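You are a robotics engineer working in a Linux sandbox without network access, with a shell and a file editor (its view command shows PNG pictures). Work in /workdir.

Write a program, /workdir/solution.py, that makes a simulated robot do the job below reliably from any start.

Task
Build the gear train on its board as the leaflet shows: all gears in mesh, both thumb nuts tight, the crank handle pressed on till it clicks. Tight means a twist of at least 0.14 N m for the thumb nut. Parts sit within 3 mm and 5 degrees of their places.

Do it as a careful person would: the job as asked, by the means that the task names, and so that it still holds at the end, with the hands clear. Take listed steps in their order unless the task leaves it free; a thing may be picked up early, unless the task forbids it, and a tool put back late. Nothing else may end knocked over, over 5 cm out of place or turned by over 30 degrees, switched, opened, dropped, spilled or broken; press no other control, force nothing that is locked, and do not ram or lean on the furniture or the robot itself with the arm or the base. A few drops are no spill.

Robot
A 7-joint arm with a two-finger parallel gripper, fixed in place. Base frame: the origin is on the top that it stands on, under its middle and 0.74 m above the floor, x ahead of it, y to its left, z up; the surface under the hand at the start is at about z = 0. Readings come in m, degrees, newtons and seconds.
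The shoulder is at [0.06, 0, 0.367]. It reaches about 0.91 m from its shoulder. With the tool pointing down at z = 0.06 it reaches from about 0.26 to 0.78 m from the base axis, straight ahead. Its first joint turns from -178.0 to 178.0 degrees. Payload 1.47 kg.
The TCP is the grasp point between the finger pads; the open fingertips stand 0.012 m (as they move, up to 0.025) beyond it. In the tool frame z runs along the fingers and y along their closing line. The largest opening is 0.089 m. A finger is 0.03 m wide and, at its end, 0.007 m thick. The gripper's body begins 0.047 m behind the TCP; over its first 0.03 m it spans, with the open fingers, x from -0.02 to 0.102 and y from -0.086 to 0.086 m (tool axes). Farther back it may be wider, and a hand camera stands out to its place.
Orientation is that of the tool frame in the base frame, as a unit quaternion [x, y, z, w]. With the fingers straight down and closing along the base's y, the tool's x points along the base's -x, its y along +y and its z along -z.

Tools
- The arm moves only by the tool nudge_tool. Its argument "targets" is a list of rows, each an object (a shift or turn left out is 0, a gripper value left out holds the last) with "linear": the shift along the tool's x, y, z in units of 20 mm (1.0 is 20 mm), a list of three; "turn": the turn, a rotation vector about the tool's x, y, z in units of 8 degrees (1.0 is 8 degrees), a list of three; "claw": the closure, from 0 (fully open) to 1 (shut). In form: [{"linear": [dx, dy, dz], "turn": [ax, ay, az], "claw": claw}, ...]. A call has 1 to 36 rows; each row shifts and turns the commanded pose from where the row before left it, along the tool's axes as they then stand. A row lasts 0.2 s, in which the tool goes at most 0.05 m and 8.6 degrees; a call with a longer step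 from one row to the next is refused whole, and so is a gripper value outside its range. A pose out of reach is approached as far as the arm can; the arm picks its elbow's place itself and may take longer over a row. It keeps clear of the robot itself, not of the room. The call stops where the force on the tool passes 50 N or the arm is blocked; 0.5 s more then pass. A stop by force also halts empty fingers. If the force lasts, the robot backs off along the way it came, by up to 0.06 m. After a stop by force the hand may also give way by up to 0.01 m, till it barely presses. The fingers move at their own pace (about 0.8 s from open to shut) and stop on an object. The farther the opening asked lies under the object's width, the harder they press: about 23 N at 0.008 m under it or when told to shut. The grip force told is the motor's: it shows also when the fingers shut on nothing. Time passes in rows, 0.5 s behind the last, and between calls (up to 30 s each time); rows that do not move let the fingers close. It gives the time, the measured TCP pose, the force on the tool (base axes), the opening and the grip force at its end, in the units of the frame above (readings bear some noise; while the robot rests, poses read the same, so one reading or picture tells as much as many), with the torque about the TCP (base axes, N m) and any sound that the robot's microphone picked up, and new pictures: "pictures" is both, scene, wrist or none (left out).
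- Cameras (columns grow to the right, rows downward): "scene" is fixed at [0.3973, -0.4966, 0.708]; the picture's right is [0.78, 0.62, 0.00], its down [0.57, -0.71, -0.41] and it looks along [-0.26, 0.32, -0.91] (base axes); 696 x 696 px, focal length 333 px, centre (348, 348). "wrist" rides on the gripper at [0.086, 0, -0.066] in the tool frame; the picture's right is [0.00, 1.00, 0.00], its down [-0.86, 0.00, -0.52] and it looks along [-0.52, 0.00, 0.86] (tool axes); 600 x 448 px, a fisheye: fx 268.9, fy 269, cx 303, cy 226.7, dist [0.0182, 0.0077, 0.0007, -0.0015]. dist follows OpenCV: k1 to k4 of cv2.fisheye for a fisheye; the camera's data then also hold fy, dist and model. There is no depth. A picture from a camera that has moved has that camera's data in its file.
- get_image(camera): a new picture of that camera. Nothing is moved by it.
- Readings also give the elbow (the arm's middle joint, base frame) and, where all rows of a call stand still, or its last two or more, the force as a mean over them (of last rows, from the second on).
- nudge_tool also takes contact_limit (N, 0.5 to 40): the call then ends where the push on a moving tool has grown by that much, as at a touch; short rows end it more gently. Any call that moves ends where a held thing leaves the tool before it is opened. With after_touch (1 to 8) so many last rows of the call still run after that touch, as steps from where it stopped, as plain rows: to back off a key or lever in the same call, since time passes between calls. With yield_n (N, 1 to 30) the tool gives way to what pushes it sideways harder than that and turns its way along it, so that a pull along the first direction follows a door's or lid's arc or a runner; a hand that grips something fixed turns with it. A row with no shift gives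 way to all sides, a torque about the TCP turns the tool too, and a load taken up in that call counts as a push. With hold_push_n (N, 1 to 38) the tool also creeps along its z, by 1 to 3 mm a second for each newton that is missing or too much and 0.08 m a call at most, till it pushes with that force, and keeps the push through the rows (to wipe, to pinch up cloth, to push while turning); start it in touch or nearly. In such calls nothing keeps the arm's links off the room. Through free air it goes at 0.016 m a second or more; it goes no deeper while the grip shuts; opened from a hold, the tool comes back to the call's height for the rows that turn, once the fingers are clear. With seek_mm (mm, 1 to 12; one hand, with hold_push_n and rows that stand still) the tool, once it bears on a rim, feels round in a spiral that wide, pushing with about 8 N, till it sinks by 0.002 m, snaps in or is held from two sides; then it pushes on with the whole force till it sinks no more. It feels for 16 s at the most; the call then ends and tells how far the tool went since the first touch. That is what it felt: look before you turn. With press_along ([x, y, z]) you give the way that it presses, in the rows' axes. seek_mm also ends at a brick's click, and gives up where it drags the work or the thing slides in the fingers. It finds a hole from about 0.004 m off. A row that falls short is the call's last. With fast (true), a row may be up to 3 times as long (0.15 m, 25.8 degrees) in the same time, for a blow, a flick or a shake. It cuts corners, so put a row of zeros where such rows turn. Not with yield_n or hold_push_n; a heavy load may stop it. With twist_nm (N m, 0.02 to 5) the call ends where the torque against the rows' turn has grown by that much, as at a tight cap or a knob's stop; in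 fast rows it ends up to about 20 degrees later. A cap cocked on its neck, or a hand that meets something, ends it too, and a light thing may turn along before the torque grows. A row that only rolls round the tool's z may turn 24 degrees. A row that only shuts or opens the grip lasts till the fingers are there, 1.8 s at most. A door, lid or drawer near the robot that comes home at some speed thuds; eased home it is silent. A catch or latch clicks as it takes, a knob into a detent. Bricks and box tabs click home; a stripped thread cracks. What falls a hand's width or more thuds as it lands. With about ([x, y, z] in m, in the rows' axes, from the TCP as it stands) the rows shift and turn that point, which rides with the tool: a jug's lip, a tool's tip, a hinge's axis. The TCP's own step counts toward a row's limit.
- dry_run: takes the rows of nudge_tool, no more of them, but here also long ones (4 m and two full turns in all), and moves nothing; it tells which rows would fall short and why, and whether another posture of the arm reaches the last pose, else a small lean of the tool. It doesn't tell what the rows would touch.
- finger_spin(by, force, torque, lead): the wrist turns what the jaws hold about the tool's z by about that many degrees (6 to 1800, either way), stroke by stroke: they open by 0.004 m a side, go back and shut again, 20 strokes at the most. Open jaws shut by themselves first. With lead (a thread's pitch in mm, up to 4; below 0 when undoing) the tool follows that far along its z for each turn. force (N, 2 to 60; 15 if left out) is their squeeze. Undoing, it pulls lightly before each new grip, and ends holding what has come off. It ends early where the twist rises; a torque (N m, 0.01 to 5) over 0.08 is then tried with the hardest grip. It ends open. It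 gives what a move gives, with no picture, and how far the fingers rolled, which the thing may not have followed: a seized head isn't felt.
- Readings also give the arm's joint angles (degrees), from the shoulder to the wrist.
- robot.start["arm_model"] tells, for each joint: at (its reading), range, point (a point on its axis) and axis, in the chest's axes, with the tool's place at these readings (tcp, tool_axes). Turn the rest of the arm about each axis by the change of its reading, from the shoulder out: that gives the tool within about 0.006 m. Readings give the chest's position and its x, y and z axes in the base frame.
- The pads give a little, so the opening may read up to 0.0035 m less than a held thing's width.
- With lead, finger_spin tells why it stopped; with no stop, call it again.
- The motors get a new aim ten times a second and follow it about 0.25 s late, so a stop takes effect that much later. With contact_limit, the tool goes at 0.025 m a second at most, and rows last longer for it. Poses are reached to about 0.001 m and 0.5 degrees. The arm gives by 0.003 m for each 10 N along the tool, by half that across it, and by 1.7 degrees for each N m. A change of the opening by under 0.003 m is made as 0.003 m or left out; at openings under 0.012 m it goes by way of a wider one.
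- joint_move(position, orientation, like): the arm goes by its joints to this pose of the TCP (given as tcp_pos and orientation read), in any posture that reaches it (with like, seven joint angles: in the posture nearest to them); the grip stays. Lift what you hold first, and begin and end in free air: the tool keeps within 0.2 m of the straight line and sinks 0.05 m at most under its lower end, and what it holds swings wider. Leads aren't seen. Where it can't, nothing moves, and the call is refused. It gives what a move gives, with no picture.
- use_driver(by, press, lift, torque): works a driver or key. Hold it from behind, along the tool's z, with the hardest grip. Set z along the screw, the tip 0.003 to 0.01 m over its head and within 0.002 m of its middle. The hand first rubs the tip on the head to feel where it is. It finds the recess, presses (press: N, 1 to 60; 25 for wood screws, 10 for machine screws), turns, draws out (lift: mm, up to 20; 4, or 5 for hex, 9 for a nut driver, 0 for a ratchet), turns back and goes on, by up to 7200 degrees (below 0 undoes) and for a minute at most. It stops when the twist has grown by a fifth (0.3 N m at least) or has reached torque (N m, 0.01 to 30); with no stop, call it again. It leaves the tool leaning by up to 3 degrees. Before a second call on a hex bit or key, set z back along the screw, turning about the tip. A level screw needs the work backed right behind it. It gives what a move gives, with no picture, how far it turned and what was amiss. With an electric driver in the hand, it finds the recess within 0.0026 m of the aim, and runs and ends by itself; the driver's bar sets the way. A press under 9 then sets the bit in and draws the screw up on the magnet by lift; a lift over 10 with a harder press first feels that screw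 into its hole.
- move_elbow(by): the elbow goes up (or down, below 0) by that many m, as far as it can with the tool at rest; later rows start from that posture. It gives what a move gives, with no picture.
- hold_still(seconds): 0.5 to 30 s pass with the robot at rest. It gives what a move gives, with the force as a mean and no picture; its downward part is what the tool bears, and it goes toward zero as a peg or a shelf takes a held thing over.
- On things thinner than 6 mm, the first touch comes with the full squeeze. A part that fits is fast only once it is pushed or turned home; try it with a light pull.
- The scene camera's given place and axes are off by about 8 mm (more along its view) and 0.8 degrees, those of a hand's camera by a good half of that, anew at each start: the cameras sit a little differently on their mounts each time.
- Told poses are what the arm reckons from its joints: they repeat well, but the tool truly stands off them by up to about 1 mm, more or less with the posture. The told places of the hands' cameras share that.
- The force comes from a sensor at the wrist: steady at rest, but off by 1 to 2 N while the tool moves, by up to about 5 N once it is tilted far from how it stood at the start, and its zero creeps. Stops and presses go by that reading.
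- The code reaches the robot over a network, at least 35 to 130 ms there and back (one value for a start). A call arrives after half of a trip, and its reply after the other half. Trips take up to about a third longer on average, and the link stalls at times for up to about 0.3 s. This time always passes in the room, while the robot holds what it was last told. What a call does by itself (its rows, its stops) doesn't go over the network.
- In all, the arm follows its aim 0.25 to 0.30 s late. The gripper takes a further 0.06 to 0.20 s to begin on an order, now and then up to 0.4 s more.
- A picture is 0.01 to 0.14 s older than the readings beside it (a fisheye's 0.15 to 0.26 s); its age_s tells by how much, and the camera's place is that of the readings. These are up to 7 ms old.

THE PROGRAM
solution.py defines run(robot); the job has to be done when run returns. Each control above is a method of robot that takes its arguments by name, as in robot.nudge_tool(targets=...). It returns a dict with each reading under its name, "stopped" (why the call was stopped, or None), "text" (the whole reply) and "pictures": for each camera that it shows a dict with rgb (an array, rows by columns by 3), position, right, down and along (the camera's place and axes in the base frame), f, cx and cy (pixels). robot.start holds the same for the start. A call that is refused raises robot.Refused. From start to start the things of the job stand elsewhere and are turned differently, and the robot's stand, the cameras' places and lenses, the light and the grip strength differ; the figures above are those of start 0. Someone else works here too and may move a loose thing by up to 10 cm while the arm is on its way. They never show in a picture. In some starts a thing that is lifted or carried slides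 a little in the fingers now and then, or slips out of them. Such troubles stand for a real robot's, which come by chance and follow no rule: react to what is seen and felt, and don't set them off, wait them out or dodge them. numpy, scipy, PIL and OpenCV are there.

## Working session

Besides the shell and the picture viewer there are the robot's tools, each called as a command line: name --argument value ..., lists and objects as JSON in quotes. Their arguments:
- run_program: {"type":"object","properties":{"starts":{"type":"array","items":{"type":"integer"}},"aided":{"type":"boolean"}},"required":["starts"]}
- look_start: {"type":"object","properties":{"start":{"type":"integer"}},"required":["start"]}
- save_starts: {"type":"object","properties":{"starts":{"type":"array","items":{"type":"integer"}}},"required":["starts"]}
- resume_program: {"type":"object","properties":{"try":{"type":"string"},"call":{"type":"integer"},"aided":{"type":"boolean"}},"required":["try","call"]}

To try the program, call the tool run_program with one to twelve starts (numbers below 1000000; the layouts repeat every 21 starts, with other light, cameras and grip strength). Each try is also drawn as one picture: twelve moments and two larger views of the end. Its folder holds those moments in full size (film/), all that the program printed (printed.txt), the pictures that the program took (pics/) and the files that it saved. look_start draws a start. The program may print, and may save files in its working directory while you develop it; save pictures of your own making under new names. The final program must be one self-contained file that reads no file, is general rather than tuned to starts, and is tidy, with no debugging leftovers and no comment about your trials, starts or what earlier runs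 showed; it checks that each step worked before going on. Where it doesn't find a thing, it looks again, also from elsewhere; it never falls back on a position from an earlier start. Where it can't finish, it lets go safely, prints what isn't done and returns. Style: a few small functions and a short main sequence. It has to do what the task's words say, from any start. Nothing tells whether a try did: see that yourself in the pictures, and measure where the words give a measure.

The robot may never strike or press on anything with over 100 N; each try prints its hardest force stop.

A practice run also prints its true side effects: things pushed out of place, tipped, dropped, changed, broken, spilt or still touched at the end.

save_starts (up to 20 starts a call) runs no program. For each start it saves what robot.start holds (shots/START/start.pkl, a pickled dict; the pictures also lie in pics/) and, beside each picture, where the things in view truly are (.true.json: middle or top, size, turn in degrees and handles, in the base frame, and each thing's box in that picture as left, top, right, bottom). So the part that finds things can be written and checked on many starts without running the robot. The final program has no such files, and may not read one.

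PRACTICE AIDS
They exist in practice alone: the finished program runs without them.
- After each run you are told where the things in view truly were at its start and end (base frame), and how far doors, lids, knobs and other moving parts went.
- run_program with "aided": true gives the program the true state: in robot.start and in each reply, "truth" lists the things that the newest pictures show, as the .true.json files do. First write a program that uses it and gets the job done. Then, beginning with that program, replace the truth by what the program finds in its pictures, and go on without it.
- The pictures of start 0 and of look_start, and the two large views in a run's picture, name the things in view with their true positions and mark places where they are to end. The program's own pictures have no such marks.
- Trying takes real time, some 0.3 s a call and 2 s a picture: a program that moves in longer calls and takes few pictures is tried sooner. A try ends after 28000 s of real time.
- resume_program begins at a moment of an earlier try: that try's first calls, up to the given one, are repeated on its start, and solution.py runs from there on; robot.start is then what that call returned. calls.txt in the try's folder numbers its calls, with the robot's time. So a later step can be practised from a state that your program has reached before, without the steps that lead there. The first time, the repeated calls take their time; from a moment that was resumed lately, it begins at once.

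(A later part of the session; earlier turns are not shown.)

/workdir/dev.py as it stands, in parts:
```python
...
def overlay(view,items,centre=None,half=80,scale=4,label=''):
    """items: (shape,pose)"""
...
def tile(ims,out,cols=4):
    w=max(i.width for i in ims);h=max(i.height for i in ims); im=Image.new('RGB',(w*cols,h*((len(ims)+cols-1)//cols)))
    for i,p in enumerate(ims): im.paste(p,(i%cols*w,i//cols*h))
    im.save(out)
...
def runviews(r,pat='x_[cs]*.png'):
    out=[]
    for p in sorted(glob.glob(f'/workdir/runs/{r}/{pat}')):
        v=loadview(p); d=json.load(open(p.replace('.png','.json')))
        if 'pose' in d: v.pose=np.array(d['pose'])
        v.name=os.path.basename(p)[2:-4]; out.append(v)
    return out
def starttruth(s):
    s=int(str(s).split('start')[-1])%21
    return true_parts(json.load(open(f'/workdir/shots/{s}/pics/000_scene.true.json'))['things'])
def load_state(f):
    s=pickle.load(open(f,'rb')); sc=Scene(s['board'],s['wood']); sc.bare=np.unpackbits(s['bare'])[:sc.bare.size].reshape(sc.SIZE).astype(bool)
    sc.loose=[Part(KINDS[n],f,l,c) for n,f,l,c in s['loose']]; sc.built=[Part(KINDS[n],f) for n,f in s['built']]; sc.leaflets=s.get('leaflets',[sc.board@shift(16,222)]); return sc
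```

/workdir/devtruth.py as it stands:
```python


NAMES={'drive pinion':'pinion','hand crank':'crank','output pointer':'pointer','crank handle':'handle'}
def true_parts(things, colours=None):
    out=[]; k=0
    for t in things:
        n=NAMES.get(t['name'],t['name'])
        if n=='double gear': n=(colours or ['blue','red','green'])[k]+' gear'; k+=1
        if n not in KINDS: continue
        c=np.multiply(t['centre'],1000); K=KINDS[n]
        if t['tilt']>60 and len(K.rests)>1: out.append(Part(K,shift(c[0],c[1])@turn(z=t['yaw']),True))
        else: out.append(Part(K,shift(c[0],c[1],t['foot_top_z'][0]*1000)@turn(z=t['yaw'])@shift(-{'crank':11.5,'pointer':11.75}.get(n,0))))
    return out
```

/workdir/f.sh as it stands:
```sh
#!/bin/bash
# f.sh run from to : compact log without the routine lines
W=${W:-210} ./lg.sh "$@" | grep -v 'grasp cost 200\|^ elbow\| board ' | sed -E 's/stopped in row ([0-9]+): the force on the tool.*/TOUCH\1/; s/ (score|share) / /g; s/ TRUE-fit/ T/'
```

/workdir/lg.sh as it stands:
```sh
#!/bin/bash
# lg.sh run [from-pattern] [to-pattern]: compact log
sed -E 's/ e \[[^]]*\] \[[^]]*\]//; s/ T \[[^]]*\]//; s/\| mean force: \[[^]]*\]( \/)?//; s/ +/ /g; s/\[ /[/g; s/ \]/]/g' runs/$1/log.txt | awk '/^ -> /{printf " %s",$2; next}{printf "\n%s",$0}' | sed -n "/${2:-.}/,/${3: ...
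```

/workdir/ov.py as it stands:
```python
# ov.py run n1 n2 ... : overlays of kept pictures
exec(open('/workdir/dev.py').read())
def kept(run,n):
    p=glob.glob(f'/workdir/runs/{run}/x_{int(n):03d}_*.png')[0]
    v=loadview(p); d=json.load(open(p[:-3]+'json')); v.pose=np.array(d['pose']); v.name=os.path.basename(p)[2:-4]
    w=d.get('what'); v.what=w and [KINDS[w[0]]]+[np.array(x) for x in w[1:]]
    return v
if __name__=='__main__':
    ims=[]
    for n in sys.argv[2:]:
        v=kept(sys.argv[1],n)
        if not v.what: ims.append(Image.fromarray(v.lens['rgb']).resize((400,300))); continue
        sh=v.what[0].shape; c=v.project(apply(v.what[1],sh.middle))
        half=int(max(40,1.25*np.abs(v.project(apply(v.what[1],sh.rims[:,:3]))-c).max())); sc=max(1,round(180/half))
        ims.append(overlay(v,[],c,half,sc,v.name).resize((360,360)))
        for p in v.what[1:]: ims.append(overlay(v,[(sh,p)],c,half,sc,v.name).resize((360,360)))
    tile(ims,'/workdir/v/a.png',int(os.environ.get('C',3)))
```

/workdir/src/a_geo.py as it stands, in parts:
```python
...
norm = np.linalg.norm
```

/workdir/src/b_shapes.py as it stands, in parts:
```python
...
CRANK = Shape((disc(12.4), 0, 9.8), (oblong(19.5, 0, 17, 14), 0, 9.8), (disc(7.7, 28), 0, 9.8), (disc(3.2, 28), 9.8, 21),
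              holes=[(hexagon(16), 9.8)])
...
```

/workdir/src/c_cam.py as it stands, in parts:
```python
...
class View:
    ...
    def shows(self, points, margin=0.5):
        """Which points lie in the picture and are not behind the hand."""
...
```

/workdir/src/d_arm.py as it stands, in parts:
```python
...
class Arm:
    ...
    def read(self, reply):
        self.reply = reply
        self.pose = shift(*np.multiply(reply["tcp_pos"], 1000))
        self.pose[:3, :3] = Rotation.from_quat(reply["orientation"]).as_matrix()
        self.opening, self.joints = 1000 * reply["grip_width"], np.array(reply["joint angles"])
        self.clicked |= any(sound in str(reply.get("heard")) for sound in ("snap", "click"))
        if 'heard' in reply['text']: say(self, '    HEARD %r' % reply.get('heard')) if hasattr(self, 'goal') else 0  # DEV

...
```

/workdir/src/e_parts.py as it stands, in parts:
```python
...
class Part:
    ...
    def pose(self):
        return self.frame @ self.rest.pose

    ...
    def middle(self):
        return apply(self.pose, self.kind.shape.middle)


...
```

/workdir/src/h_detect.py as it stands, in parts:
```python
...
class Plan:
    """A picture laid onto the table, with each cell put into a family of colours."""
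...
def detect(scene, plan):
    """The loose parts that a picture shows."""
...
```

```bash
cd /workdir && time python tplan.py 2>&1 | cut -c1-420
```

```text
(np.float64(0.252000000000001), np.float64(-0.14799999999999935), np.float64(-90.0))
0  handle@r487 c64 lean25 roll102 w17 stand
1 * handle@r506 c69 lean35 roll-32 w17 stand | pointer@r791 c56 lean24 roll-2 w49 stand
2 * thumb nut@r769 c86 lean50 roll60 w27 stand | handle@r604 c15 lean4 roll15 w17 relay | pointer@r793 c42 lean24 roll-24 w25 stand
3  handle@r746 c56 lean10 roll0 w25.7 relay
4  handle@r456 c2 lean0 roll-19 w17 relay
5  handle@r569 c2 lean0 roll-28 w17 relay
6 * medium spacer@r147 c54 straight lean20 roll-126 | handle@r444 c2 lean0 roll-8 w17 relay
7 * bridge bar@r273 c55 lean0 roll-50 w22 stand | handle@r390 c11 lean0 roll121 w17 relay
8 * handle@r550 c69 lean35 roll-41 w17 stand
9  handle@r437 c64 lean35 roll19 w17 stand
10  thumb nut@r756 c16 lean15 roll0 w25.5 stand | handle@r482 c79 lean25 roll-33 w17 stand
11  handle@r563 c72 lean55 roll43 w17 stand
12 * handle@r659 c7 lean0 roll-53 w17 relay | pointer@r767 c46 lean14 roll-5 w49 stand
13  crank@r765 c31 lean15 roll6 w48 stand | handle@r525 c68 lean34 roll21 w17 stand
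14 * thumb nut@r716 c7 lean4 roll26 w25.5 stand | crank@r140 c77 lean30 roll-6 w48 stand | handle@r475 c97 lean50 roll2 w17 stand
15 * crank@r149 c63 straight lean24 roll7 | handle@r344 c78 lean24 roll8 w17 stand
16  handle@r456 c87 lean24 roll126 w17 stand
17  handle@r350 c65 lean35 roll37 w17 stand
18 * thumb nut@r732 c8 lean5 roll27 w25.5 stand | handle@r348 c7 lean0 roll-93 w17 relay | pointer@r770 c47 straight lean35 roll-56
19  handle@r578 c73 lean35 roll147 w17 stand
20 * handle@r329 c66 lean35 roll-49 w17 stand
real	0m36.068s
user	0m35.755s
sys	0m0.490s
```

```bash
cd /workdir && ls runs/020_start14/x_*_s.png | wc -l; W=200 ./f.sh 020_start14 'STEP crank' | head -20; cat > t3.py <<'E'
exec(open('dev.py').read())
fs=sorted(glob.glob('runs/020_start14/state_*.pkl'))
sc=load_state(fs[0])
print([(p.kind.name,p.middle.round(),round(p.score,2)) for p in sc.loose])
c=[p for p in starttruth(14) if p.kind.name=='crank'][0]
ims=[]
for v in runviews('020_start14','x_*_s.png')+runviews('020_start14','x_*_cal*.png'):
    if v.shows(c.middle[None])[0]:
        pl=Plan(sc,v); f=[(p.kind.name,round(p.score,2)) for p in detect(sc,pl) if norm(p.middle-c.middle)<40]
        if len(ims)<12: print(v.name,v.pose[:3,3].round(),round(norm(v.pose[:3,3]-c.middle)),f); ims.append(overlay(v,[(CRANK,c.pose)],None,60,2,v.name))
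tile(ims,'v/a.png',4)
E
python t3.py
```

```text
41
STEP crank 0 0 t 1038.2
 inspected pinion 0.66 [-0.05 -0. 0.43] yaw 3.4 T [-0.1 -0.2 0.4] tilt 0/0 x_078_seat
TROUBLE no crank was found
 t 1095.4 p [89.5 -170.7 93.8] F [0.1, -1.8, 0.4] w 88.8 0.1 q [-77, 8, -2, 158, -1, 50, -1] 
STEP crank 0 1 t 1095.4
 inspected pinion 0.68 [-0.04 -0. 0.41] yaw 3.4 T [-0.1 -0.2 0.4] tilt 0/0 x_081_seat
TROUBLE no crank was found
 t 1158.2 p [90. -171.4 93.3] F [0.5, -2.1, 0.6] w 88.8 0.0 q [-84, 8, 5, 158, -2, 50, 0] 
STEP crank 0 2 t 1158.2
 inspected pinion 0.70 [-0.03 0. 0.06] yaw 3.5 T [-0.1 -0.3 0.1] tilt 0/0 x_084_seat
TROUBLE no crank was found
 t 1236.3 p [89.5 -170.5 92.6] F [0.3, -2.2, 0.5] w 88.8 0.1 q [-83, 8, 4, 158, -2, 50, 0] 
STEP crank 0 3 t 1236.3
 inspected pinion 0.69 [-0.09 -0.01 0.5] yaw -1.2 T [-0.1 -0.2 0.5] tilt 0/0 x_091_seat
 unwind [77.1 41. -158.2 177.7 22.5 38.5 -14.3] True
TROUBLE no crank was found
 t 1316.2 p [88.7 -171.1 94.1] F [0.4, -2.1, 0.5] w 88.8 0.1 q [-51, 8, -27, 158, 3, 50, -5] 
STEP crank 0 4 t 1316.2
 inspected pinion 0.67 [-0.04 -0.01 0.39] yaw 2.9 T [-0.1 -0.2 0.4] tilt 0/0 x_094_seat
TROUBLE no crank was found
[('short spacer', array([ 229., -383.,    6.]), np.float64(0.8)), ('crank', array([  80., -136.,   10.]), np.float64(0.79)), ('long spacer', array([  98., -459.,   17.]), np.float64(0.79)), ('handle', array([ 262., -430.,    8.]), np.float64(0.78)), ('short spacer', array([ 126., -553.,    6.]), np.float64(0.78)), ('medium spacer', array([ 418., -158.,   11.]), np.float64(0.78)), ('pointer', array([ 461., -416.,    5.]), np.float64(0.77)), ('red gear', array([169., 132.,  11.]), np.float64(0.76)), ('output gear', array([393., 102.,  12.]), np.float64(0.76)), ('green gear', array([218., 300.,  11.]), np.float64(0.75)), ('pinion',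 array([423., -49.,  29.]), np.float64(0.74)), ('bridge bar', array([ 408., -267.,    5.]), np.float64(0.72)), ('blue gear', array([436., 293.,  11.]), np.float64(0.71)), ('thumb nut', array([ 274., -685.,    7.]), np.float64(0.7)), ('medium spacer', array([ 364., -394.,   11.]), np.float64(0.7)), ('thumb nut', array([ 425., -514.,    7.]), np.float64(0.69)), ('long spacer', array([ 214., -966.,   10.]), np.float64(0.49)), ('bridge bar', array([ 492., -300.,    5.]), np.float64(0.47)), ('long spacer', array([ 376., -299.,   10.]), np.float64(0.41)), ('pinion', array([ 315., -757.,   13.]), np.float64(0.39))]
007_s [ 391. -152.  254.] 395 []
008_s [ 200. -236.  235.] 273 [('crank', np.float32(0.93))]
009_s [ 156. -412.  255.] 376 [('crank', np.float64(0.9))]
010_s [ 180. -593.  254.] 527 []
013_s [ -64. -358.  254.] 359 [('crank', np.float32(0.93))]
014_s [265. 175. 236.] 427 []
015_s [411. 221. 255.] 545 []
016_s [254. 362. 255.] 582 []
020_s [-77. 316. 254.] 538 []
021_s [ 503. -431.  235.] 562 []
037_s [ 247. -629.  254.] 574 []
038_s [ 269. -438.  255.] 431 []/workdir/src/h_detect.py:99: RuntimeWarning: divide by zero encountered in scalar divide
  if 0.35 < area / plan.mask(kind.shape, part.pose).sum() / plan.CELL ** 2 < 2:
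```

View /workdir/v/a.png

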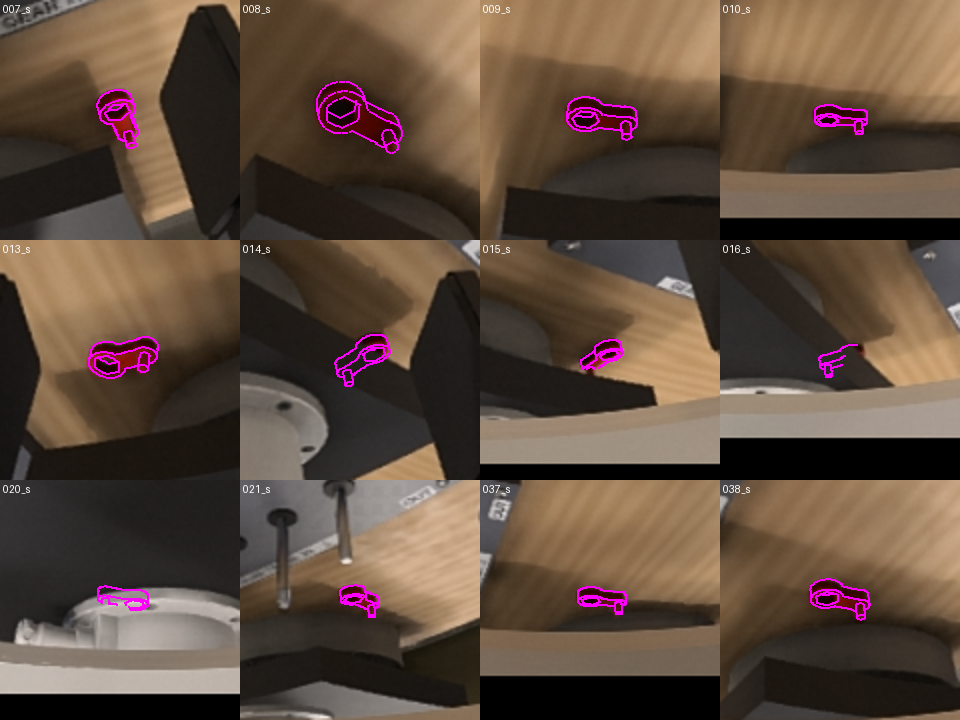

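```bash
cd /workdir && awk '$2>1040 && $2<1097' runs/020_start14/calls.txt | tr '\n' ';' | cut -c1-1500; ls runs/020_start14/pics | wc -l; ls runs/020_start14/pics | sed -n '150,175p' | tr '\n' ' '; cat runs/020_start14/pics/$(ls runs/020_start14/pics | grep json | sed -n 90p)
```

```text
526 1041.4 s nudge_tool;527 1042.5 s nudge_tool;528 1043.0 s dry_run;529 1046.8 s nudge_tool;530 1048.4 s move_elbow;531 1049.4 s nudge_tool;532 1049.8 s dry_run;533 1052.3 s nudge_tool;534 1053.3 s nudge_tool;535 1053.8 s dry_run;536 1056.6 s nudge_tool;537 1057.6 s nudge_tool;538 1057.9 s dry_run;539 1060.5 s nudge_tool;540 1061.6 s nudge_tool;541 1062.0 s dry_run;542 1065.2 s nudge_tool;543 1066.2 s nudge_tool;544 1066.8 s dry_run;545 1069.7 s nudge_tool;546 1070.7 s nudge_tool;547 1071.1 s dry_run;548 1074.0 s nudge_tool;549 1075.0 s nudge_tool;550 1075.3 s dry_run;551 1077.9 s nudge_tool;552 1079.0 s nudge_tool;553 1079.3 s dry_run;554 1081.6 s nudge_tool;555 1082.6 s nudge_tool;556 1083.0 s dry_run;557 1085.9 s nudge_tool;558 1086.9 s nudge_tool;559 1087.6 s dry_run;560 1090.4 s nudge_tool;561 1091.5 s nudge_tool;562 1091.7 s dry_run;563 1094.4 s nudge_tool;564 1095.4 s nudge_tool;565 1095.8 s dry_run;
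332
544_wrist.png 548_wrist.json 548_wrist.png 551_wrist.json 551_wrist.png 554_wrist.json 554_wrist.png 565_wrist.json 565_wrist.png 580_wrist.json 580_wrist.png 583_wrist.json 583_wrist.png 588_wrist.json 588_wrist.png 591_wrist.json 591_wrist.png 594_wrist.json 594_wrist.png 597_wrist.json 597_wrist.png 600_wrist.json 600_wrist.png 603_wrist.json 603_wrist.png 606_wrist.json {"position": [0.1373, -0.2689, 0.098], "right": [-0.9205, -0.3906, -0.0039], "down": [-0.1597, 0.3673, 0.9163], "along": [-0.3564, 0.8441, -0.4004], "f": 268.9, "cx": 303.0, "cy": 226.7, "fy": 269.0, "dist": [0.0182, 0.0077, 0.0007, -0.0015], "model": "fisheye", "age_s": 0.197}
```

```bash
cd /workdir && W=260 ./f.sh 020_start14 'STEP thumb nut 1 0' 'STEP crank 0 0'; grep -h -A1 'in hand' runs/020_start*/log.txt runs/01[5-9]*/log.txt | grep -c 'in hand'
```

```text
STEP thumb nut 1 0 t 718.0
 located thumb nut 0 0.77 0.88 [274.19 -683.52 6.99] 14.545100805507802 x_069_near
 grasp cost 7 (5, 27, 25.5)
 gripped t 734.9 p [274.4 -683.4 28.3] F [0.0, -0.7, 0.8] w 26.0 27.9 q [-70, 74, -7, 51, 12, 51, -33] 
 lowered to -0.3, left 0.1 t 743.6 p [185.1 -463.9 28.1] F [0.0, -0.3, 1.5] w 26.0 27.9 q [-64, 36, -8, 128, 22, 12, -17] | 
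 located thumb nut 0 0.71 0.88 [185.25 -463.76 6.99] -15.52125795282411 x_070_near
 grasp cost 1 (0, -1, 25.5)
 gripped t 759.0 p [185.9 -464.3 28.] F [0.1, -0.7, 0.6] w 26.0 27.7 q [-61, 38, -12, 123, 20, 21, -14] 
 in hand [0.83 0.74 0.77 0.1 0.24 0.26 0.18] [-2.61 0.23 -0.98] [0.07 0.36 -0.56] swell 0.19 T [3.1 -0.5 -3.3] tilt 0/0 x_071_held
 lowered to 86.5, left 0.2 t 770.1 p [263. -98.2 113.7] F [0.0, -0.9, 0.0] w 26.0 27.8 q [-22, -16, -5, 178, -4, 18, 7] | 
 spun t 790.4 p [262.6 -98.1 110.1] F [-1.1, -1.1, 2.4] w 7.6 27.6 q [-21, -14, -8, 178, -6, 17, -1] fingers rolled: 170.0 / strokes: 2 / stopped: the grip shut on nothing
 spun t 824.7 p [260. -97.3 110.3] F [0.0, -0.9, 0.3] w 14.4 0.0 q [-22, -15, -6, 178, -4, 17, 9] fingers rolled: 175.0 / strokes: 5 / stopped: the twist at the wrist rose to the torque asked for
 inspected thumb nut 0.35 [0.02 -0.02 0.44] yaw 125.0 T [2.4 0.1 28.8] tilt 0/0 x_072_seat
 inspected thumb nut 0.27 [-0.02 0.01 6.24] yaw 119.1 T [3.1 -0.1 34.6] tilt 0/0 x_073_seat
 inspected thumb nut 0.34 [-0.01 0.02 0.3] yaw 89.9 T [2.8 0.1 28.7] tilt 0/0 x_074_seat
STEP thumb nut 3 0 t 844.1
 located thumb nut 0 0.77 0.81 [423.72 -514.08 7.] -0.22524309435359566 x_075_near
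 grasp cost 3 (0, -6, 25.5)
 gripped t 859.5 p [423.4 -514.1 27.8] F [-0.1, -1.0, 0.7] w 26.0 27.7 q [-53, 56, -2, 84, 3, 40, 4] 
 in hand [0.93 0.84 0.83 0.83 0.83 0.17 0.22] [-1.61 0.21 -0.57] [0.06 0.16 0.12] swell 0.05 T [2.5 0. -2.3] tilt 1/0 x_076_held
 lowered to 86.5, left 0.4 t 870.4 p [261.3 -202.8 114.1] F [0.0, -0.9, 0.5] w 26.0 27.9 q [-48, -4, 3, 166, 1, 18, -16] | 
 spun t 932.4 p [260.4 -202.4 110.8] F [0.2, -0.8, 0.6] w 39.2 0.1 q [-43, -4, -2, 167, -2, 16, 157] fingers rolled: 1070.0 / strokes: 7
 spun t 992.1 p [259.7 -202.5 107.5] F [0.3, -0.9, 0.5] w 39.2 0.1 q [-36, -2, -10, 166, -2, 16, 157] fingers rolled: 900.0 / strokes: 6
 spun t 1027.2 p [259.7 -203.1 105.5] F [0.1, -1.1, 0.5] w 38.8 0.0 q [-31, -2, -15, 166, -2, 16, 94] fingers rolled: 311.0 / strokes: 4 / stopped: the twist at the wrist rose to the torque asked for
 inspected thumb nut 0.75 [-0.04 -0.07 0.49] yaw 132.9 T [-0.1 1.1 -0.] tilt 0/0 x_077_seat
STEP crank 0 0 t 1038.2
137
```

```bash
cd /workdir && C=3 python ov.py 020_start14 71 76; for r in 020_start0 020_start3 020_start6 020_start14; do grep -h 'in hand' runs/$r/log.txt | sed -E 's/ +/ /g; s/in hand \[([0-9. ]{5})[^]]*\]/\1/' ; echo; done
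```

```text
 0.64  [ 0.53 -0.21 0.18] [ 0.03 -0.06 -0.01] swell -0.07 TRUE-fit [-0.3 0.1 0.1] tilt 0/0
 0.69  [-0.02 0.01 0.01] [-0.13 0.09 0.16] swell -0.08 TRUE-fit [ 0. 0.4 -0.3] tilt 0/0
 0.59  [ 0.99 -0.4 0.3 ] [0.3 0.04 0.04] swell -0.10 TRUE-fit [ 0.5 0.1 -0.5] tilt 0/1
 0.56  [ 0.65 -0.19 0.26] [-0.06 -0.31 -0. ] swell -0.10 TRUE-fit [ 0.4 0.9 -0.2] tilt 0/0
 0.5 0 [-0.37 0.11 0.06] [-0.34 0.76 0.02] swell -0.23 TRUE-fit [-0. 0.1 -0.5] tilt 0/1
 0.48  [-0.22 -0.01 -0.07] [ 0.15 -0.18 0.12] swell 0.05 TRUE-fit [ 0.4 -0.1 -0.3] tilt 0/0
 0.54  [0.19 0.29 0.14] [-0.17 0.87 -0.31] swell -0.16 TRUE-fit [-0. -0. 0.3] tilt 0/1
 0.62  [ 0.08 -0.81 0.2 ] [ 0.18 0.37 -0.06] swell -0.22 TRUE-fit [-0.6 0.7 -0.1] tilt 0/0
 0.58  [ 0.3 -0.68 0.09] [-0.07 0.06 0.05] swell -0.06 TRUE-fit [ 0.3 0.4 -0.1] tilt 0/0
 0.5 0 [ 1.35 -0.16 0.61] [-0.01 4.56 0.09] swell -0.20 TRUE-fit [ 0.5 0.4 -1.1] tilt 0/5
 0.85  [ 0.32 -0.02 0.36] [ 0.04 -0.25 0.05] swell -0.15 TRUE-fit [-0.1 -0.1 -0.5] tilt 0/0
 0.82  [ 0.1 -0.52 0.1 ] [-0.09 0.15 -0.45] swell -0.24 TRUE-fit [ 0.8 0.5 -0.1] tilt 0/0
 0.91  [ 0.1 -0.63 0.12] [-0.03 0.15 -0.16] swell -0.28 TRUE-fit [ 0.3 1.2 -0.3] tilt 0/0
 0.6 0 [ 0.82 -0.89 0.19] [-0.01 -0.05 -0.61] swell 0.04 TRUE-fit [-1.3 0.7 -0.2] tilt 0/0
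 0.59  [ 1.45 -0.68 0.3 ] [0.11 2.98 0.32] swell -0.17 TRUE-fit [-0.3 0.6 -0.6] tilt 0/3
 0.7 0 [-0.49 0.25 -0.09] [ 0.16 -0.18 -0.29] swell -0.05 TRUE-fit [-0.1 0.2 -0.3] tilt 0/0
 0.71  [-0.02 -0.05 0.02] [ 0.03 -0.08 -0.43] swell -0.04 TRUE-fit [-0.2 0.1 -0.2] tilt 0/0

 0.65  [0.18 0.34 0.09] [ 0.12 0.01 -0.07] swell -0.05 TRUE-fit [-0.5 0.5 0.2] tilt 0/0
 0.67  [-0.18 0.33 -0.04] [0.06 0.1 0.07] swell -0.06 TRUE-fit [-0.7 0.8 0.3] tilt 0/0
 0.67  [-0.49 -0.41 -0.15] [ 0.42 -0.09 0.03] swell -0.03 TRUE-fit [-0.6 0.8 -0.4] tilt 0/0
 0.59  [-0.74 -0.37 -0.03] [ 0.46 -0.4 1.94] swell 0.07 TRUE-fit [ 0.8 0.4 -0. ] tilt 0/0
 0.59  [0.33 0.28 0.17] [-0.04 0.67 0.02] swell -0.12 TRUE-fit [-0.5 0.1 -0.5] tilt 0/1
 0.5 0 [-0.03 0.44 0.14] [-0.12 0.16 -0.13] swell -0.16 TRUE-fit [-1. 0.1 0. ] tilt 0/0
 0.56  [-0.49 0.17 -0.08] [-0.12 0.32 0.13] swell -0.10 TRUE-fit [-0.4 0.6 -0.1] tilt 0/0
 0.63  [ 0.45 -0.28 0.2 ] [0. 0.92 0.16] swell -0.17 TRUE-fit [-0.5 0.1 -0.5] tilt 0/1
 0.62  [0.33 0.05 0.33] [-0.13 0.35 -0.15] swell -0.25 TRUE-fit [-1. 0.4 -0.4] tilt 1/0
 0.69  [ 0.61 -0.79 0.18] [ 0.24 -0.01 0.65] swell 0.02 TRUE-fit [ 1.1 0.2 -0.9] tilt 1/0
 0.68  [-0.04 0.75 0.01] [-0.1 0.07 0.3 ] swell 0.03 TRUE-fit [ 1. 0.8 -1.2] tilt 1/0
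 0.72  [-0.19 0.18 -0.04] [ 0.02 0.1 -0. ] swell -0.08 TRUE-fit [ 0.4 0.8 -0. ] tilt 0/0
 0.83  [-0.35 0.35 0.27] [ 0.1 -0.16 -0.14] swell -0.21 TRUE-fit [-0.1 0.7 -0.8] tilt 1/0
 0.82  [-0.39 -0. -0.1 ] [ 0.07 -0.18 0.07] swell -0.01 TRUE-fit [-0.1 0.9 -0.7] tilt 0/0
 0.88  [0.48 0.1 0.25] [ 0.01 0.23 -0.02] swell -0.23 TRUE-fit [ 0. 0.4 -0.5] tilt 0/0

 0.55  [0.23 0.12 0.09] [-0.03 0.04 0.03] swell -0.05 TRUE-fit [ 1. -0.4 -0.3] tilt 0/0
 0.65  [ 0.23 -0.15 0.06] [0.04 0.19 0.1 ] swell -0.03 TRUE-fit [ 1.2 0.5 -0.8] tilt 0/0
 0.6 0 [ 0.41 -0.16 0.11] [-0.05 0.22 0.07] swell -0.09 TRUE-fit [ 0.7 0.5 -0.1] tilt 0/0
 0.63  [-0.65 0.17 -0.11] [-0.09 -0.11 1.88] swell -0.04 TRUE-fit [ 1.1 -0.2 -0.9] tilt 0/0
 0.5 0 [0.23 0.14 0.19] [ 0.15 0.91 -0.2 ] swell -0.18 TRUE-fit [ 0.9 -0.6 -0.1] tilt 1/1
 0.28  [ 5.65 0.42 -1.95] [-0.25 21.76 0.15] swell -0.14 TRUE-fit [-0.1 -0.2 -0.1] tilt 22/22
 0.54  [ 0.09 -0.57 0.12] [-0.02 -0.09 0.12] swell -0.07 TRUE-fit [ 0.5 0.3 -0.5] tilt 0/0
 0.53  [-0.31 0.24 0.11] [-0.22 0.21 0.3 ] swell -0.19 TRUE-fit [ 0.4 -0.3 -0.7] tilt 0/0
 0.62  [ 0.57 -0.36 0.34] [0.2 0.43 0.12] swell -0.20 TRUE-fit [ 0.3 0.9 -0.8] tilt 0/1

 0.57  [ 0.24 -0.13 -0.1 ] [-0.05 2.91 0.04] swell 0.04 TRUE-fit [ 0.3 -0.5 -0.4] tilt 0/3
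 0.65  [-0.09 0.17 -0.06] [ 0.01 -0.08 -0.05] swell 0.08 TRUE-fit [ 0.5 -0.4 -0.9] tilt 3/0
 0.66  [0.16 0.09 0.02] [ 0.12 0.37 -0.06] swell -0.01 TRUE-fit [ 0.9 0.2 -0.7] tilt 0/0
 0.69  [0.24 0.14 0.06] [0. 0.3 0.04] swell -0.05 TRUE-fit [ 0.6 -0.4 -0.4] tilt 1/0
 0.58  [ 0.36 -0.16 -0.06] [0.3 1.48 0.04] swell -0.02 TRUE-fit [ 0.1 0.5 -0.4] tilt 0/2
 0.6 0 [-1.46 -0.82 -0.21] [ 0.42 -0.58 -1.3 ] swell 0.02 TRUE-fit [0.8 0.6 0. ] tilt 0/1
 0.48  [-0.25 0.11 -0.09] [0.05 0.8 0.14] swell -0.06 TRUE-fit [-0.3 0.3 0. ] tilt 0/1
 0.26  [ 5.5 0.64 -0.22] [ 0.38 20.43 0.56] swell -0.19 TRUE-fit [-0.3 -0.2 0.7] tilt 21/21
 0.52  [ 0.12 -0.55 0.19] [ 0.15 -0.12 -0.03] swell -0.10 TRUE-fit [-0.4 -0.3 -0.1] tilt 0/0
 0.54  [-0.25 0.32 0.03] [-0.19 0.69 0.2 ] swell -0.17 TRUE-fit [ 0.3 -0.4 -0.1] tilt 0/1
 0.49  [ 1.01 -0.29 3.25] [ 0.27 1.55 -0.07] swell -0.42 TRUE-fit [-0.8 0.4 0.3] tilt 1/1
 0.66  [-0.11 0.01 0.37] [ 0.1 -0.09 0.01] swell -0.37 TRUE-fit [-0.9 0.6 -0. ] tilt 1/0
 0.63  [-1.08 0.11 -0.39] [-0.19 0.08 -0.05] swell 0.14 TRUE-fit [ 1.5 0.1 -2. ] tilt 1/1
 0.65  [-0.31 -0.09 -0.15] [-0.07 0.02 -0.1 ] swell 0.19 TRUE-fit [ 2.5 -0. -2.1] tilt 0/0
 0.7 0 [ 0.21 -0.17 0.02] [-0.11 0.01 -0.07] swell 0.20 TRUE-fit [ 1.9 0.6 -2. ] tilt 1/1
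 0.66  [0.14 0.27 0.05] [-0.01 0.06 0.09] swell -0.06 TRUE-fit [ 0.3 -0.5 -0.9] tilt 0/0
 0.72  [-0.42 0.59 0.13] [-0.02 0.05 -0.04] swell -0.15 TRUE-fit [ 0.2 -0.3 -0.8] tilt 1/1
 0.77  [-0.15 -0.54 -0.12] [ 0.08 -0.11 0. ] swell 0.05 TRUE-fit [ 0.1 -0.6 -0.9] tilt 0/0
 0.83  [-2.61 0.23 -0.98] [ 0.07 0.36 -0.56] swell 0.19 TRUE-fit [ 3.1 -0.5 -3.3] tilt 0/0
 0.93  [-1.61 0.21 -0.57] [0.06 0.16 0.12] swell 0.05 TRUE-fit [ 2.5 0. -2.3] tilt 1/0
```

View /workdir/v/a.png

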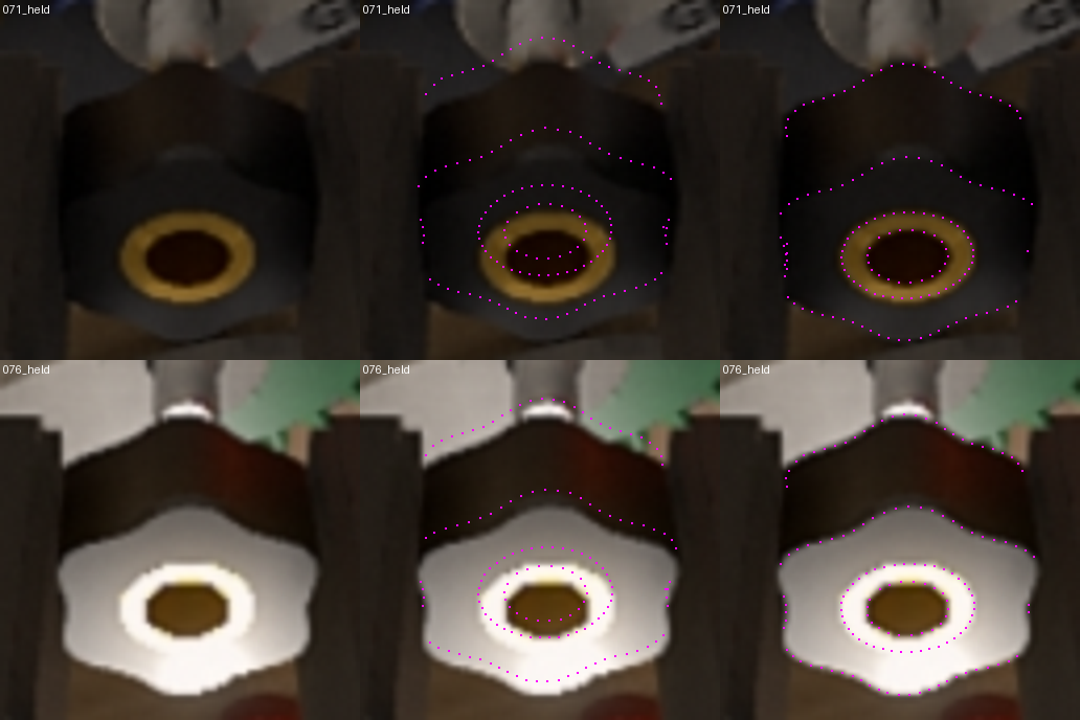

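```bash
cd /workdir && W=230 ./f.sh 020_start14 'STEP medium spacer 1 0' 'STEP thumb nut 1 0'; W=230 ./f.sh 020_start0 'STEP thumb nut 1 0' 'STEP crank'
```

```text
STEP medium spacer 1 0 t 559.6
 located medium spacer 0 0.77 0.79 [363.33 -394.27 11.38] 0.0 x_057_near
 grasp cost 2 (0, 7, 20)
 gripped t 575.8 p [363.1 -394.2 34.4] F [0.2, -0.1, 0.4] w 20.0 27.7 q [-40, 38, -12, 120, 18, 23, -20] 
 in hand [0.63 0.52 0.55 0.51 0.52 0.35 0.55] [-1.08 0.11 -0.39] [-0.19 0.08 -0.05] swell 0.14 T [1.5 0.1 -2.] tilt 1/1 x_058_held
 lowered to 81.0, left 4.9 t 587.0 p [260.8 -96.6 119.9] F [-0.2, -0.4, 0.3] w 20.0 28.6 q [-18, -19, -11, 178, -10, 21, -4] | TOUCH8
 in hand [0.65 0.57 0.5 0.51 0.44 0.38 0.35] [-0.31 -0.09 -0.15] [-0.07 0.02 -0.1] swell 0.19 T [2.5 -0. -2.1] tilt 0/0 x_059_held
 lowered to 81.0, left 5.3 t 596.3 p [261.1 -96.5 120.2] F [0.0, -0.6, 1.3] w 20.0 27.7 q [-18, -19, -11, 178, -10, 20, -4] | TOUCH7
 felt t 601.4 p [259.3 -97.9 119.1] F [0.7, 0.8, 1.2] w 20.0 27.5 q [-18, -19, -12, 178, -10, 20, -6] the tool went since the first touch: [-0.0018, -0.0013, -0.001] / stopped in row 3: it sank and bears again, or is held from two
 in hand [0.7 0.57 0.58 0.57 0.52 0.36 0.46] [0.21 -0.17 0.02] [-0.11 0.01 -0.07] swell 0.20 T [1.9 0.6 -2.] tilt 1/1 x_060_held
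 lowered to 81.0, left 5.2 t 610.8 p [260.8 -96.5 120.1] F [-0.1, -0.2, 1.2] w 20.0 28.2 q [-18, -19, -12, 178, -10, 21, -5] | TOUCH7
 felt t 620.5 p [259. -96.9 77.4] F [1.9, -2.6, 0.1] w 20.0 27.8 q [-14, -1, -12, 178, 2, 3, -12] the tool went since the first touch: [-0.0019, -0.0001, -0.0425]
 lowered to 47.0, left -3.5 t 620.5 p [259. -96.9 77.4] F [1.9, -2.6, 0.1] w 20.0 27.8 q [-14, -1, -12, 178, 2, 3, -12] the tool went since the first touch: [-0.0019, -0.0001, -0.0425]
 lowered to 43.0, left 0.5 t 621.4 p [259. -96.9 77.4] F [3.1, -1.9, -0.9] w 20.0 27.8 q [-14, -1, -12, 178, 2, 3, -12] | 
 inspected medium spacer 0.68 [0.04 0.07 -0.44] yaw 120.0 T [-0.2 0.3 -1.] tilt 0/0 x_061_seat
STEP short spacer 2 0 t 628.2
 located short spacer 0 0.84 0.85 [126.3 -553.51 5.63] 0.0 x_062_near
 grasp cost 4 (0, -7, 20)
 gripped t 643.8 p [126.5 -553. 26.7] F [0.1, -0.8, 0.3] w 20.0 27.6 q [-67, 48, -17, 104, 24, 31, -9] 
 in hand [0.66 0.52 0.56 0.56 0.5 0.3 0.29] [0.14 0.27 0.05] [-0.01 0.06 0.09] swell -0.06 T [0.3 -0.5 -0.9] tilt 0/0 x_063_held
 lowered to 68.0, left -0.3 t 656.9 p [259.4 -149.5 94.4] F [0.3, -0.9, 0.4] w 20.0 28.0 q [-14, -4, -26, 173, -10, 11, -15] | 
 lowered to 58.5, left 0.1 t 658.4 p [259.2 -149.2 85.3] F [0.3, -0.9, 0.5] w 20.0 27.2 q [-11, -1, -27, 173, -3, 7, -20] | 
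 lowered to 54.5, left -0.4 t 660.0 p [259.2 -149.2 80.8] F [-0.2, -1.0, 1.9] w 20.0 27.6 q [-10, 1, -25, 173, 4, 6, -24] | 
 inspected short spacer 0.74 [0.05 0.01 -0.51] yaw 165.0 T [-0.2 0.8 -0.4] tilt 0/0 x_064_seat
STEP bridge bar 2 0 t 666.9
 located bridge bar 0 0.72 0.94 [407.36 -266.28 4.76] 48.1597739553548 x_065_near
 grasp cost 10 (0, 86, 22)
 gripped t 682.0 p [407.7 -266.4 27.] F [0.5, -0.7, 1.9] w 22.0 27.9 q [-40, 32, 2, 133, -4, 14, -83] 
 in hand [0.72 0.62 0.62 0.38 0.23 0.21 0.14] [-0.42 0.59 0.13] [-0.02 0.05 -0.04] swell -0.15 T [0.2 -0.3 -0.8] tilt 1/1 x_066_held
 lowered to 81.0, left 5.9 t 695.2 p [260.8 -150.7 114.1] F [0.1, -0.9, 0.6] w 22.0 27.9 q [-32, -10, -5, 173, -3, 18, 56] | TOUCH7
 in hand [0.77 0.68 0.66 0.65 0.32 0.18 0.14] [-0.15 -0.54 -0.12] [0.08 -0.11 0.] swell 0.05 T [0.1 -0.6 -0.9] tilt 0/0 x_067_held
 lowered to 81.0, left 0.7 t 705.3 p [259.7 -150.5 108.8] F [0.2, -0.9, 0.4] w 22.0 27.6 q [-32, -9, -6, 173, -3, 16, 55] | 
 lowered to 78.0, left -0.2 t 706.4 p [259.8 -150.4 104.9] F [0.2, -0.9, 0.4] w 22.0 27.8 q [-32, -8, -6, 173, -3, 14, 55] | 
 lowered to 66.0, left 0.1 t 709.4 p [259.8 -150.5 93.2] F [0.5, -0.5, 0.3] w 22.0 28.2 q [-32, -3, -6, 173, -2, 10, 54] | 
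 inspected bridge bar 0.74 [0.08 -0.03 0.45] yaw 0.0 T [-0.1 0.6 0.3] tilt 0/0 x_068_seat
STEP thumb nut 1 0 t 718.0
STEP thumb nut 1 0 t 601.3
 located thumb nut 0 0.71 0.94 [343.71 -464.98 6.99] 5.653501088108331 x_057_near
 grasp cost 1 (0, 4, 25.5)
 gripped t 617.2 p [343.8 -465.4 27.8] F [-0.1, 0.0, 0.4] w 26.0 23.2 q [-42, 46, -17, 107, 25, 30, -21] 
 in hand [0.82 0.73 0.23 0.71 0.28 0.59 0.3] [0.1 -0.52 0.1] [-0.09 0.15 -0.45] swell -0.24 T [0.8 0.5 -0.1] tilt 0/0 x_058_held
 lowered to 86.5, left 0.3 t 628.3 p [259.7 -97.2 114.7] F [-0.2, -0.1, -0.1] w 26.0 23.1 q [-15, -17, -17, 178, -15, 19, 13] | 
 spun t 691.1 p [259.8 -97.4 111.3] F [-0.3, 0.0, 0.1] w 39.2 0.0 q [-45, -17, 29, 178, 27, 18, 158] fingers rolled: 1070.0 / strokes: 7
 spun t 751.8 p [259.7 -96.9 108.5] F [-0.5, 0.0, -0.1] w 39.2 0.0 q [-46, -16, 32, 178, 28, 16, 149] fingers rolled: 890.0 / strokes: 6
 spun t 795.4 p [259.8 -96.9 107.1] F [-0.4, 0.0, 0.1] w 39.2 0.1 q [-22, -14, -7, 180, -8, 13, -3] fingers rolled: 342.0 / strokes: 5 / stopped: the twist at the wrist rose to the torque asked for
 inspected thumb nut 0.74 [0.07 0.04 -0.16] yaw 133.4 T [0.7 0. -0.7] tilt 0/0 x_059_seat
STEP thumb nut 3 0 t 802.4
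 located thumb nut 0 0.69 0.84 [191.4 -357.75 6.99] -17.935910816088224 x_060_near
 grasp cost 5 (0, -8, 25.5)
 gripped t 817.3 p [191.9 -357.4 27.4] F [-0.3, 0.0, 0.3] w 26.0 22.8 q [-57, 28, -8, 144, 26, 10, -12] 
 in hand [0.91 0.81 0.21 0.81 0.26 0.81 0.26] [0.1 -0.63 0.12] [-0.03 0.15 -0.16] swell -0.28 T [0.3 1.2 -0.3] tilt 0/0 x_061_held
 lowered to 86.5, left -0.2 t 828.4 p [259.8 -202.7 113.8] F [-0.2, -0.1, 0.0] w 26.0 23.0 q [-30, -4, -16, 166, -4, 18, -13] | 
 spun t 891.4 p [260. -202.4 109.2] F [-0.2, -0.2, 0.1] w 39.2 0.0 q [-37, -3, -9, 167, -2, 16, 156] fingers rolled: 1070.0 / strokes: 7
 spun t 953.2 p [259.8 -202.2 106.2] F [0.0, -0.3, 0.1] w 39.2 0.0 q [-35, -2, -11, 167, -2, 15, 157] fingers rolled: 900.0 / strokes: 6
 spun t 988.5 p [259.6 -202.5 104.7] F [-0.4, -0.4, 0.1] w 39.2 0.1 q [-30, -2, -16, 167, -1, 14, 93] fingers rolled: 309.0 / strokes: 4 / stopped: the twist at the wrist rose to the torque asked for
 inspected thumb nut 0.70 [0.06 0.08 -0.33] yaw 135.6 T [0.5 1. -0.9] tilt 0/0 x_062_seat
STEP crank 0 0 t 999.7
```

```bash
cd /workdir && grep -h 'gripped\|in hand' runs/020_start14/log.txt | sed -E 's/ +/ /g; s/ F .* w / w /; s/ q .*//; s/in hand \[[^]]*\]/    /' | cut -c1-150
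```

```text
 gripped t 161.4 p [ 228.6 -383.8 25.9] e [ 0.23 -0.15 -0.35] [-0.2 -0. -0.2] w 20.0 27.5
      [ 0.24 -0.13 -0.1 ] [-0.05 2.91 0.04] swell 0.04 TRUE-fit [ 0.3 -0.5 -0.4] tilt 0/3
      [-0.09 0.17 -0.06] [ 0.01 -0.08 -0.05] swell 0.08 TRUE-fit [ 0.5 -0.4 -0.9] tilt 3/0
 gripped t 209.3 p [ 419.1 -158.1 33.5] e [-1.39 -0.42 0.69] [ 0. -0.5 -0.2] w 20.0 28.1
      [0.16 0.09 0.02] [ 0.12 0.37 -0.06] swell -0.01 TRUE-fit [ 0.9 0.2 -0.7] tilt 0/0
      [0.24 0.14 0.06] [0. 0.3 0.04] swell -0.05 TRUE-fit [ 0.6 -0.4 -0.4] tilt 1/0
 gripped t 267.0 p [ 98.9 -459.7 43.4] e [-0.55 0.35 0.44] [-0.2 -0.3 0.3] w 20.0 28.0
      [ 0.36 -0.16 -0.06] [0.3 1.48 0.04] swell -0.02 TRUE-fit [ 0.1 0.5 -0.4] tilt 0/2
 gripped t 306.6 p [418.6 -50.6 74.9] e [-0.16 -0.3 -0.94] [-0.1 0.1 0. ] w 15.6 28.1
 gripped t 353.2 p [438.3 -41.3 75. ] e [-0.01 0.13 -0.39] [-0.1 0.2 0.1] w 15.6 27.4
      [-1.46 -0.82 -0.21] [ 0.42 -0.58 -1.3 ] swell 0.02 TRUE-fit [0.8 0.6 0. ] tilt 0/1
 gripped t 395.9 p [435. 292. 35.6] e [-0.08 1.26 1.11] [-0.1 -0. 0.3] w 33.6 28.4
      [-0.25 0.11 -0.09] [0.05 0.8 0.14] swell -0.06 TRUE-fit [-0.3 0.3 0. ] tilt 0/1
 gripped t 439.5 p [170.9 131.7 38.5] e [ 0.68 -0.34 0.83] [-0.2 -0.3 0. ] w 33.6 27.6
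      [ 5.5 0.64 -0.22] [ 0.38 20.43 0.56] swell -0.19 TRUE-fit [-0.3 -0.2 0.7] tilt 21/21
      [ 0.12 -0.55 0.19] [ 0.15 -0.12 -0.03] swell -0.10 TRUE-fit [-0.4 -0.3 -0.1] tilt 0/0
 gripped t 487.3 p [217.8 300.7 36.4] e [-1.08 1.13 0.69] [ 0.2 -0.1 0.1] w 33.6 27.9
      [-0.25 0.32 0.03] [-0.19 0.69 0.2 ] swell -0.17 TRUE-fit [ 0.3 -0.4 -0.1] tilt 0/1
 gripped t 529.9 p [393. 101.6 38.4] e [-0.36 0.69 1.24] [-0.5 0. 0. ] w 15.6 27.9
      [ 1.01 -0.29 3.25] [ 0.27 1.55 -0.07] swell -0.42 TRUE-fit [-0.8 0.4 0.3] tilt 1/1
      [-0.11 0.01 0.37] [ 0.1 -0.09 0.01] swell -0.37 TRUE-fit [-0.9 0.6 -0. ] tilt 1/0
 gripped t 575.8 p [ 363.1 -394.2 34.4] e [-1.01 1.13 -1.16] [-0.4 0. 0.1] w 20.0 27.7
      [-1.08 0.11 -0.39] [-0.19 0.08 -0.05] swell 0.14 TRUE-fit [ 1.5 0.1 -2. ] tilt 1/1
      [-0.31 -0.09 -0.15] [-0.07 0.02 -0.1 ] swell 0.19 TRUE-fit [ 2.5 -0. -2.1] tilt 0/0
      [ 0.21 -0.17 0.02] [-0.11 0.01 -0.07] swell 0.20 TRUE-fit [ 1.9 0.6 -2. ] tilt 1/1
 gripped t 643.8 p [ 126.5 -553. 26.7] e [-0.69 1.11 -0.35] [-0.4 -0.1 -0.2] w 20.0 27.6
      [0.14 0.27 0.05] [-0.01 0.06 0.09] swell -0.06 TRUE-fit [ 0.3 -0.5 -0.9] tilt 0/0
 gripped t 682.0 p [ 407.7 -266.4 27. ] e [-0.31 -1.03 2.18] [ 0.5 -0.3 -0.1] w 22.0 27.9
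      [-0.42 0.59 0.13] [-0.02 0.05 -0.04] swell -0.15 TRUE-fit [ 0.2 -0.3 -0.8] tilt 1/1
      [-0.15 -0.54 -0.12] [ 0.08 -0.11 0. ] swell 0.05 TRUE-fit [ 0.1 -0.6 -0.9] tilt 0/0
 gripped t 734.9 p [ 274.4 -683.4 28.3] e [ 0.84 -1.22 0.56] [0.2 0. 0. ] w 26.0 27.9
 gripped t 759.0 p [ 185.9 -464.3 28. ] e [ 1.18 -1.2 0.01] [-0.1 -0.2 -0.3] w 26.0 27.7
      [-2.61 0.23 -0.98] [ 0.07 0.36 -0.56] swell 0.19 TRUE-fit [ 3.1 -0.5 -3.3] tilt 0/0
 gripped t 859.5 p [ 423.4 -514.1 27.8] e [-0.1 0.67 -0.04] [ 0.1 -0.2 0.2] w 26.0 27.7
      [-1.61 0.21 -0.57] [0.06 0.16 0.12] swell 0.05 TRUE-fit [ 2.5 0. -2.3] tilt 1/0
```

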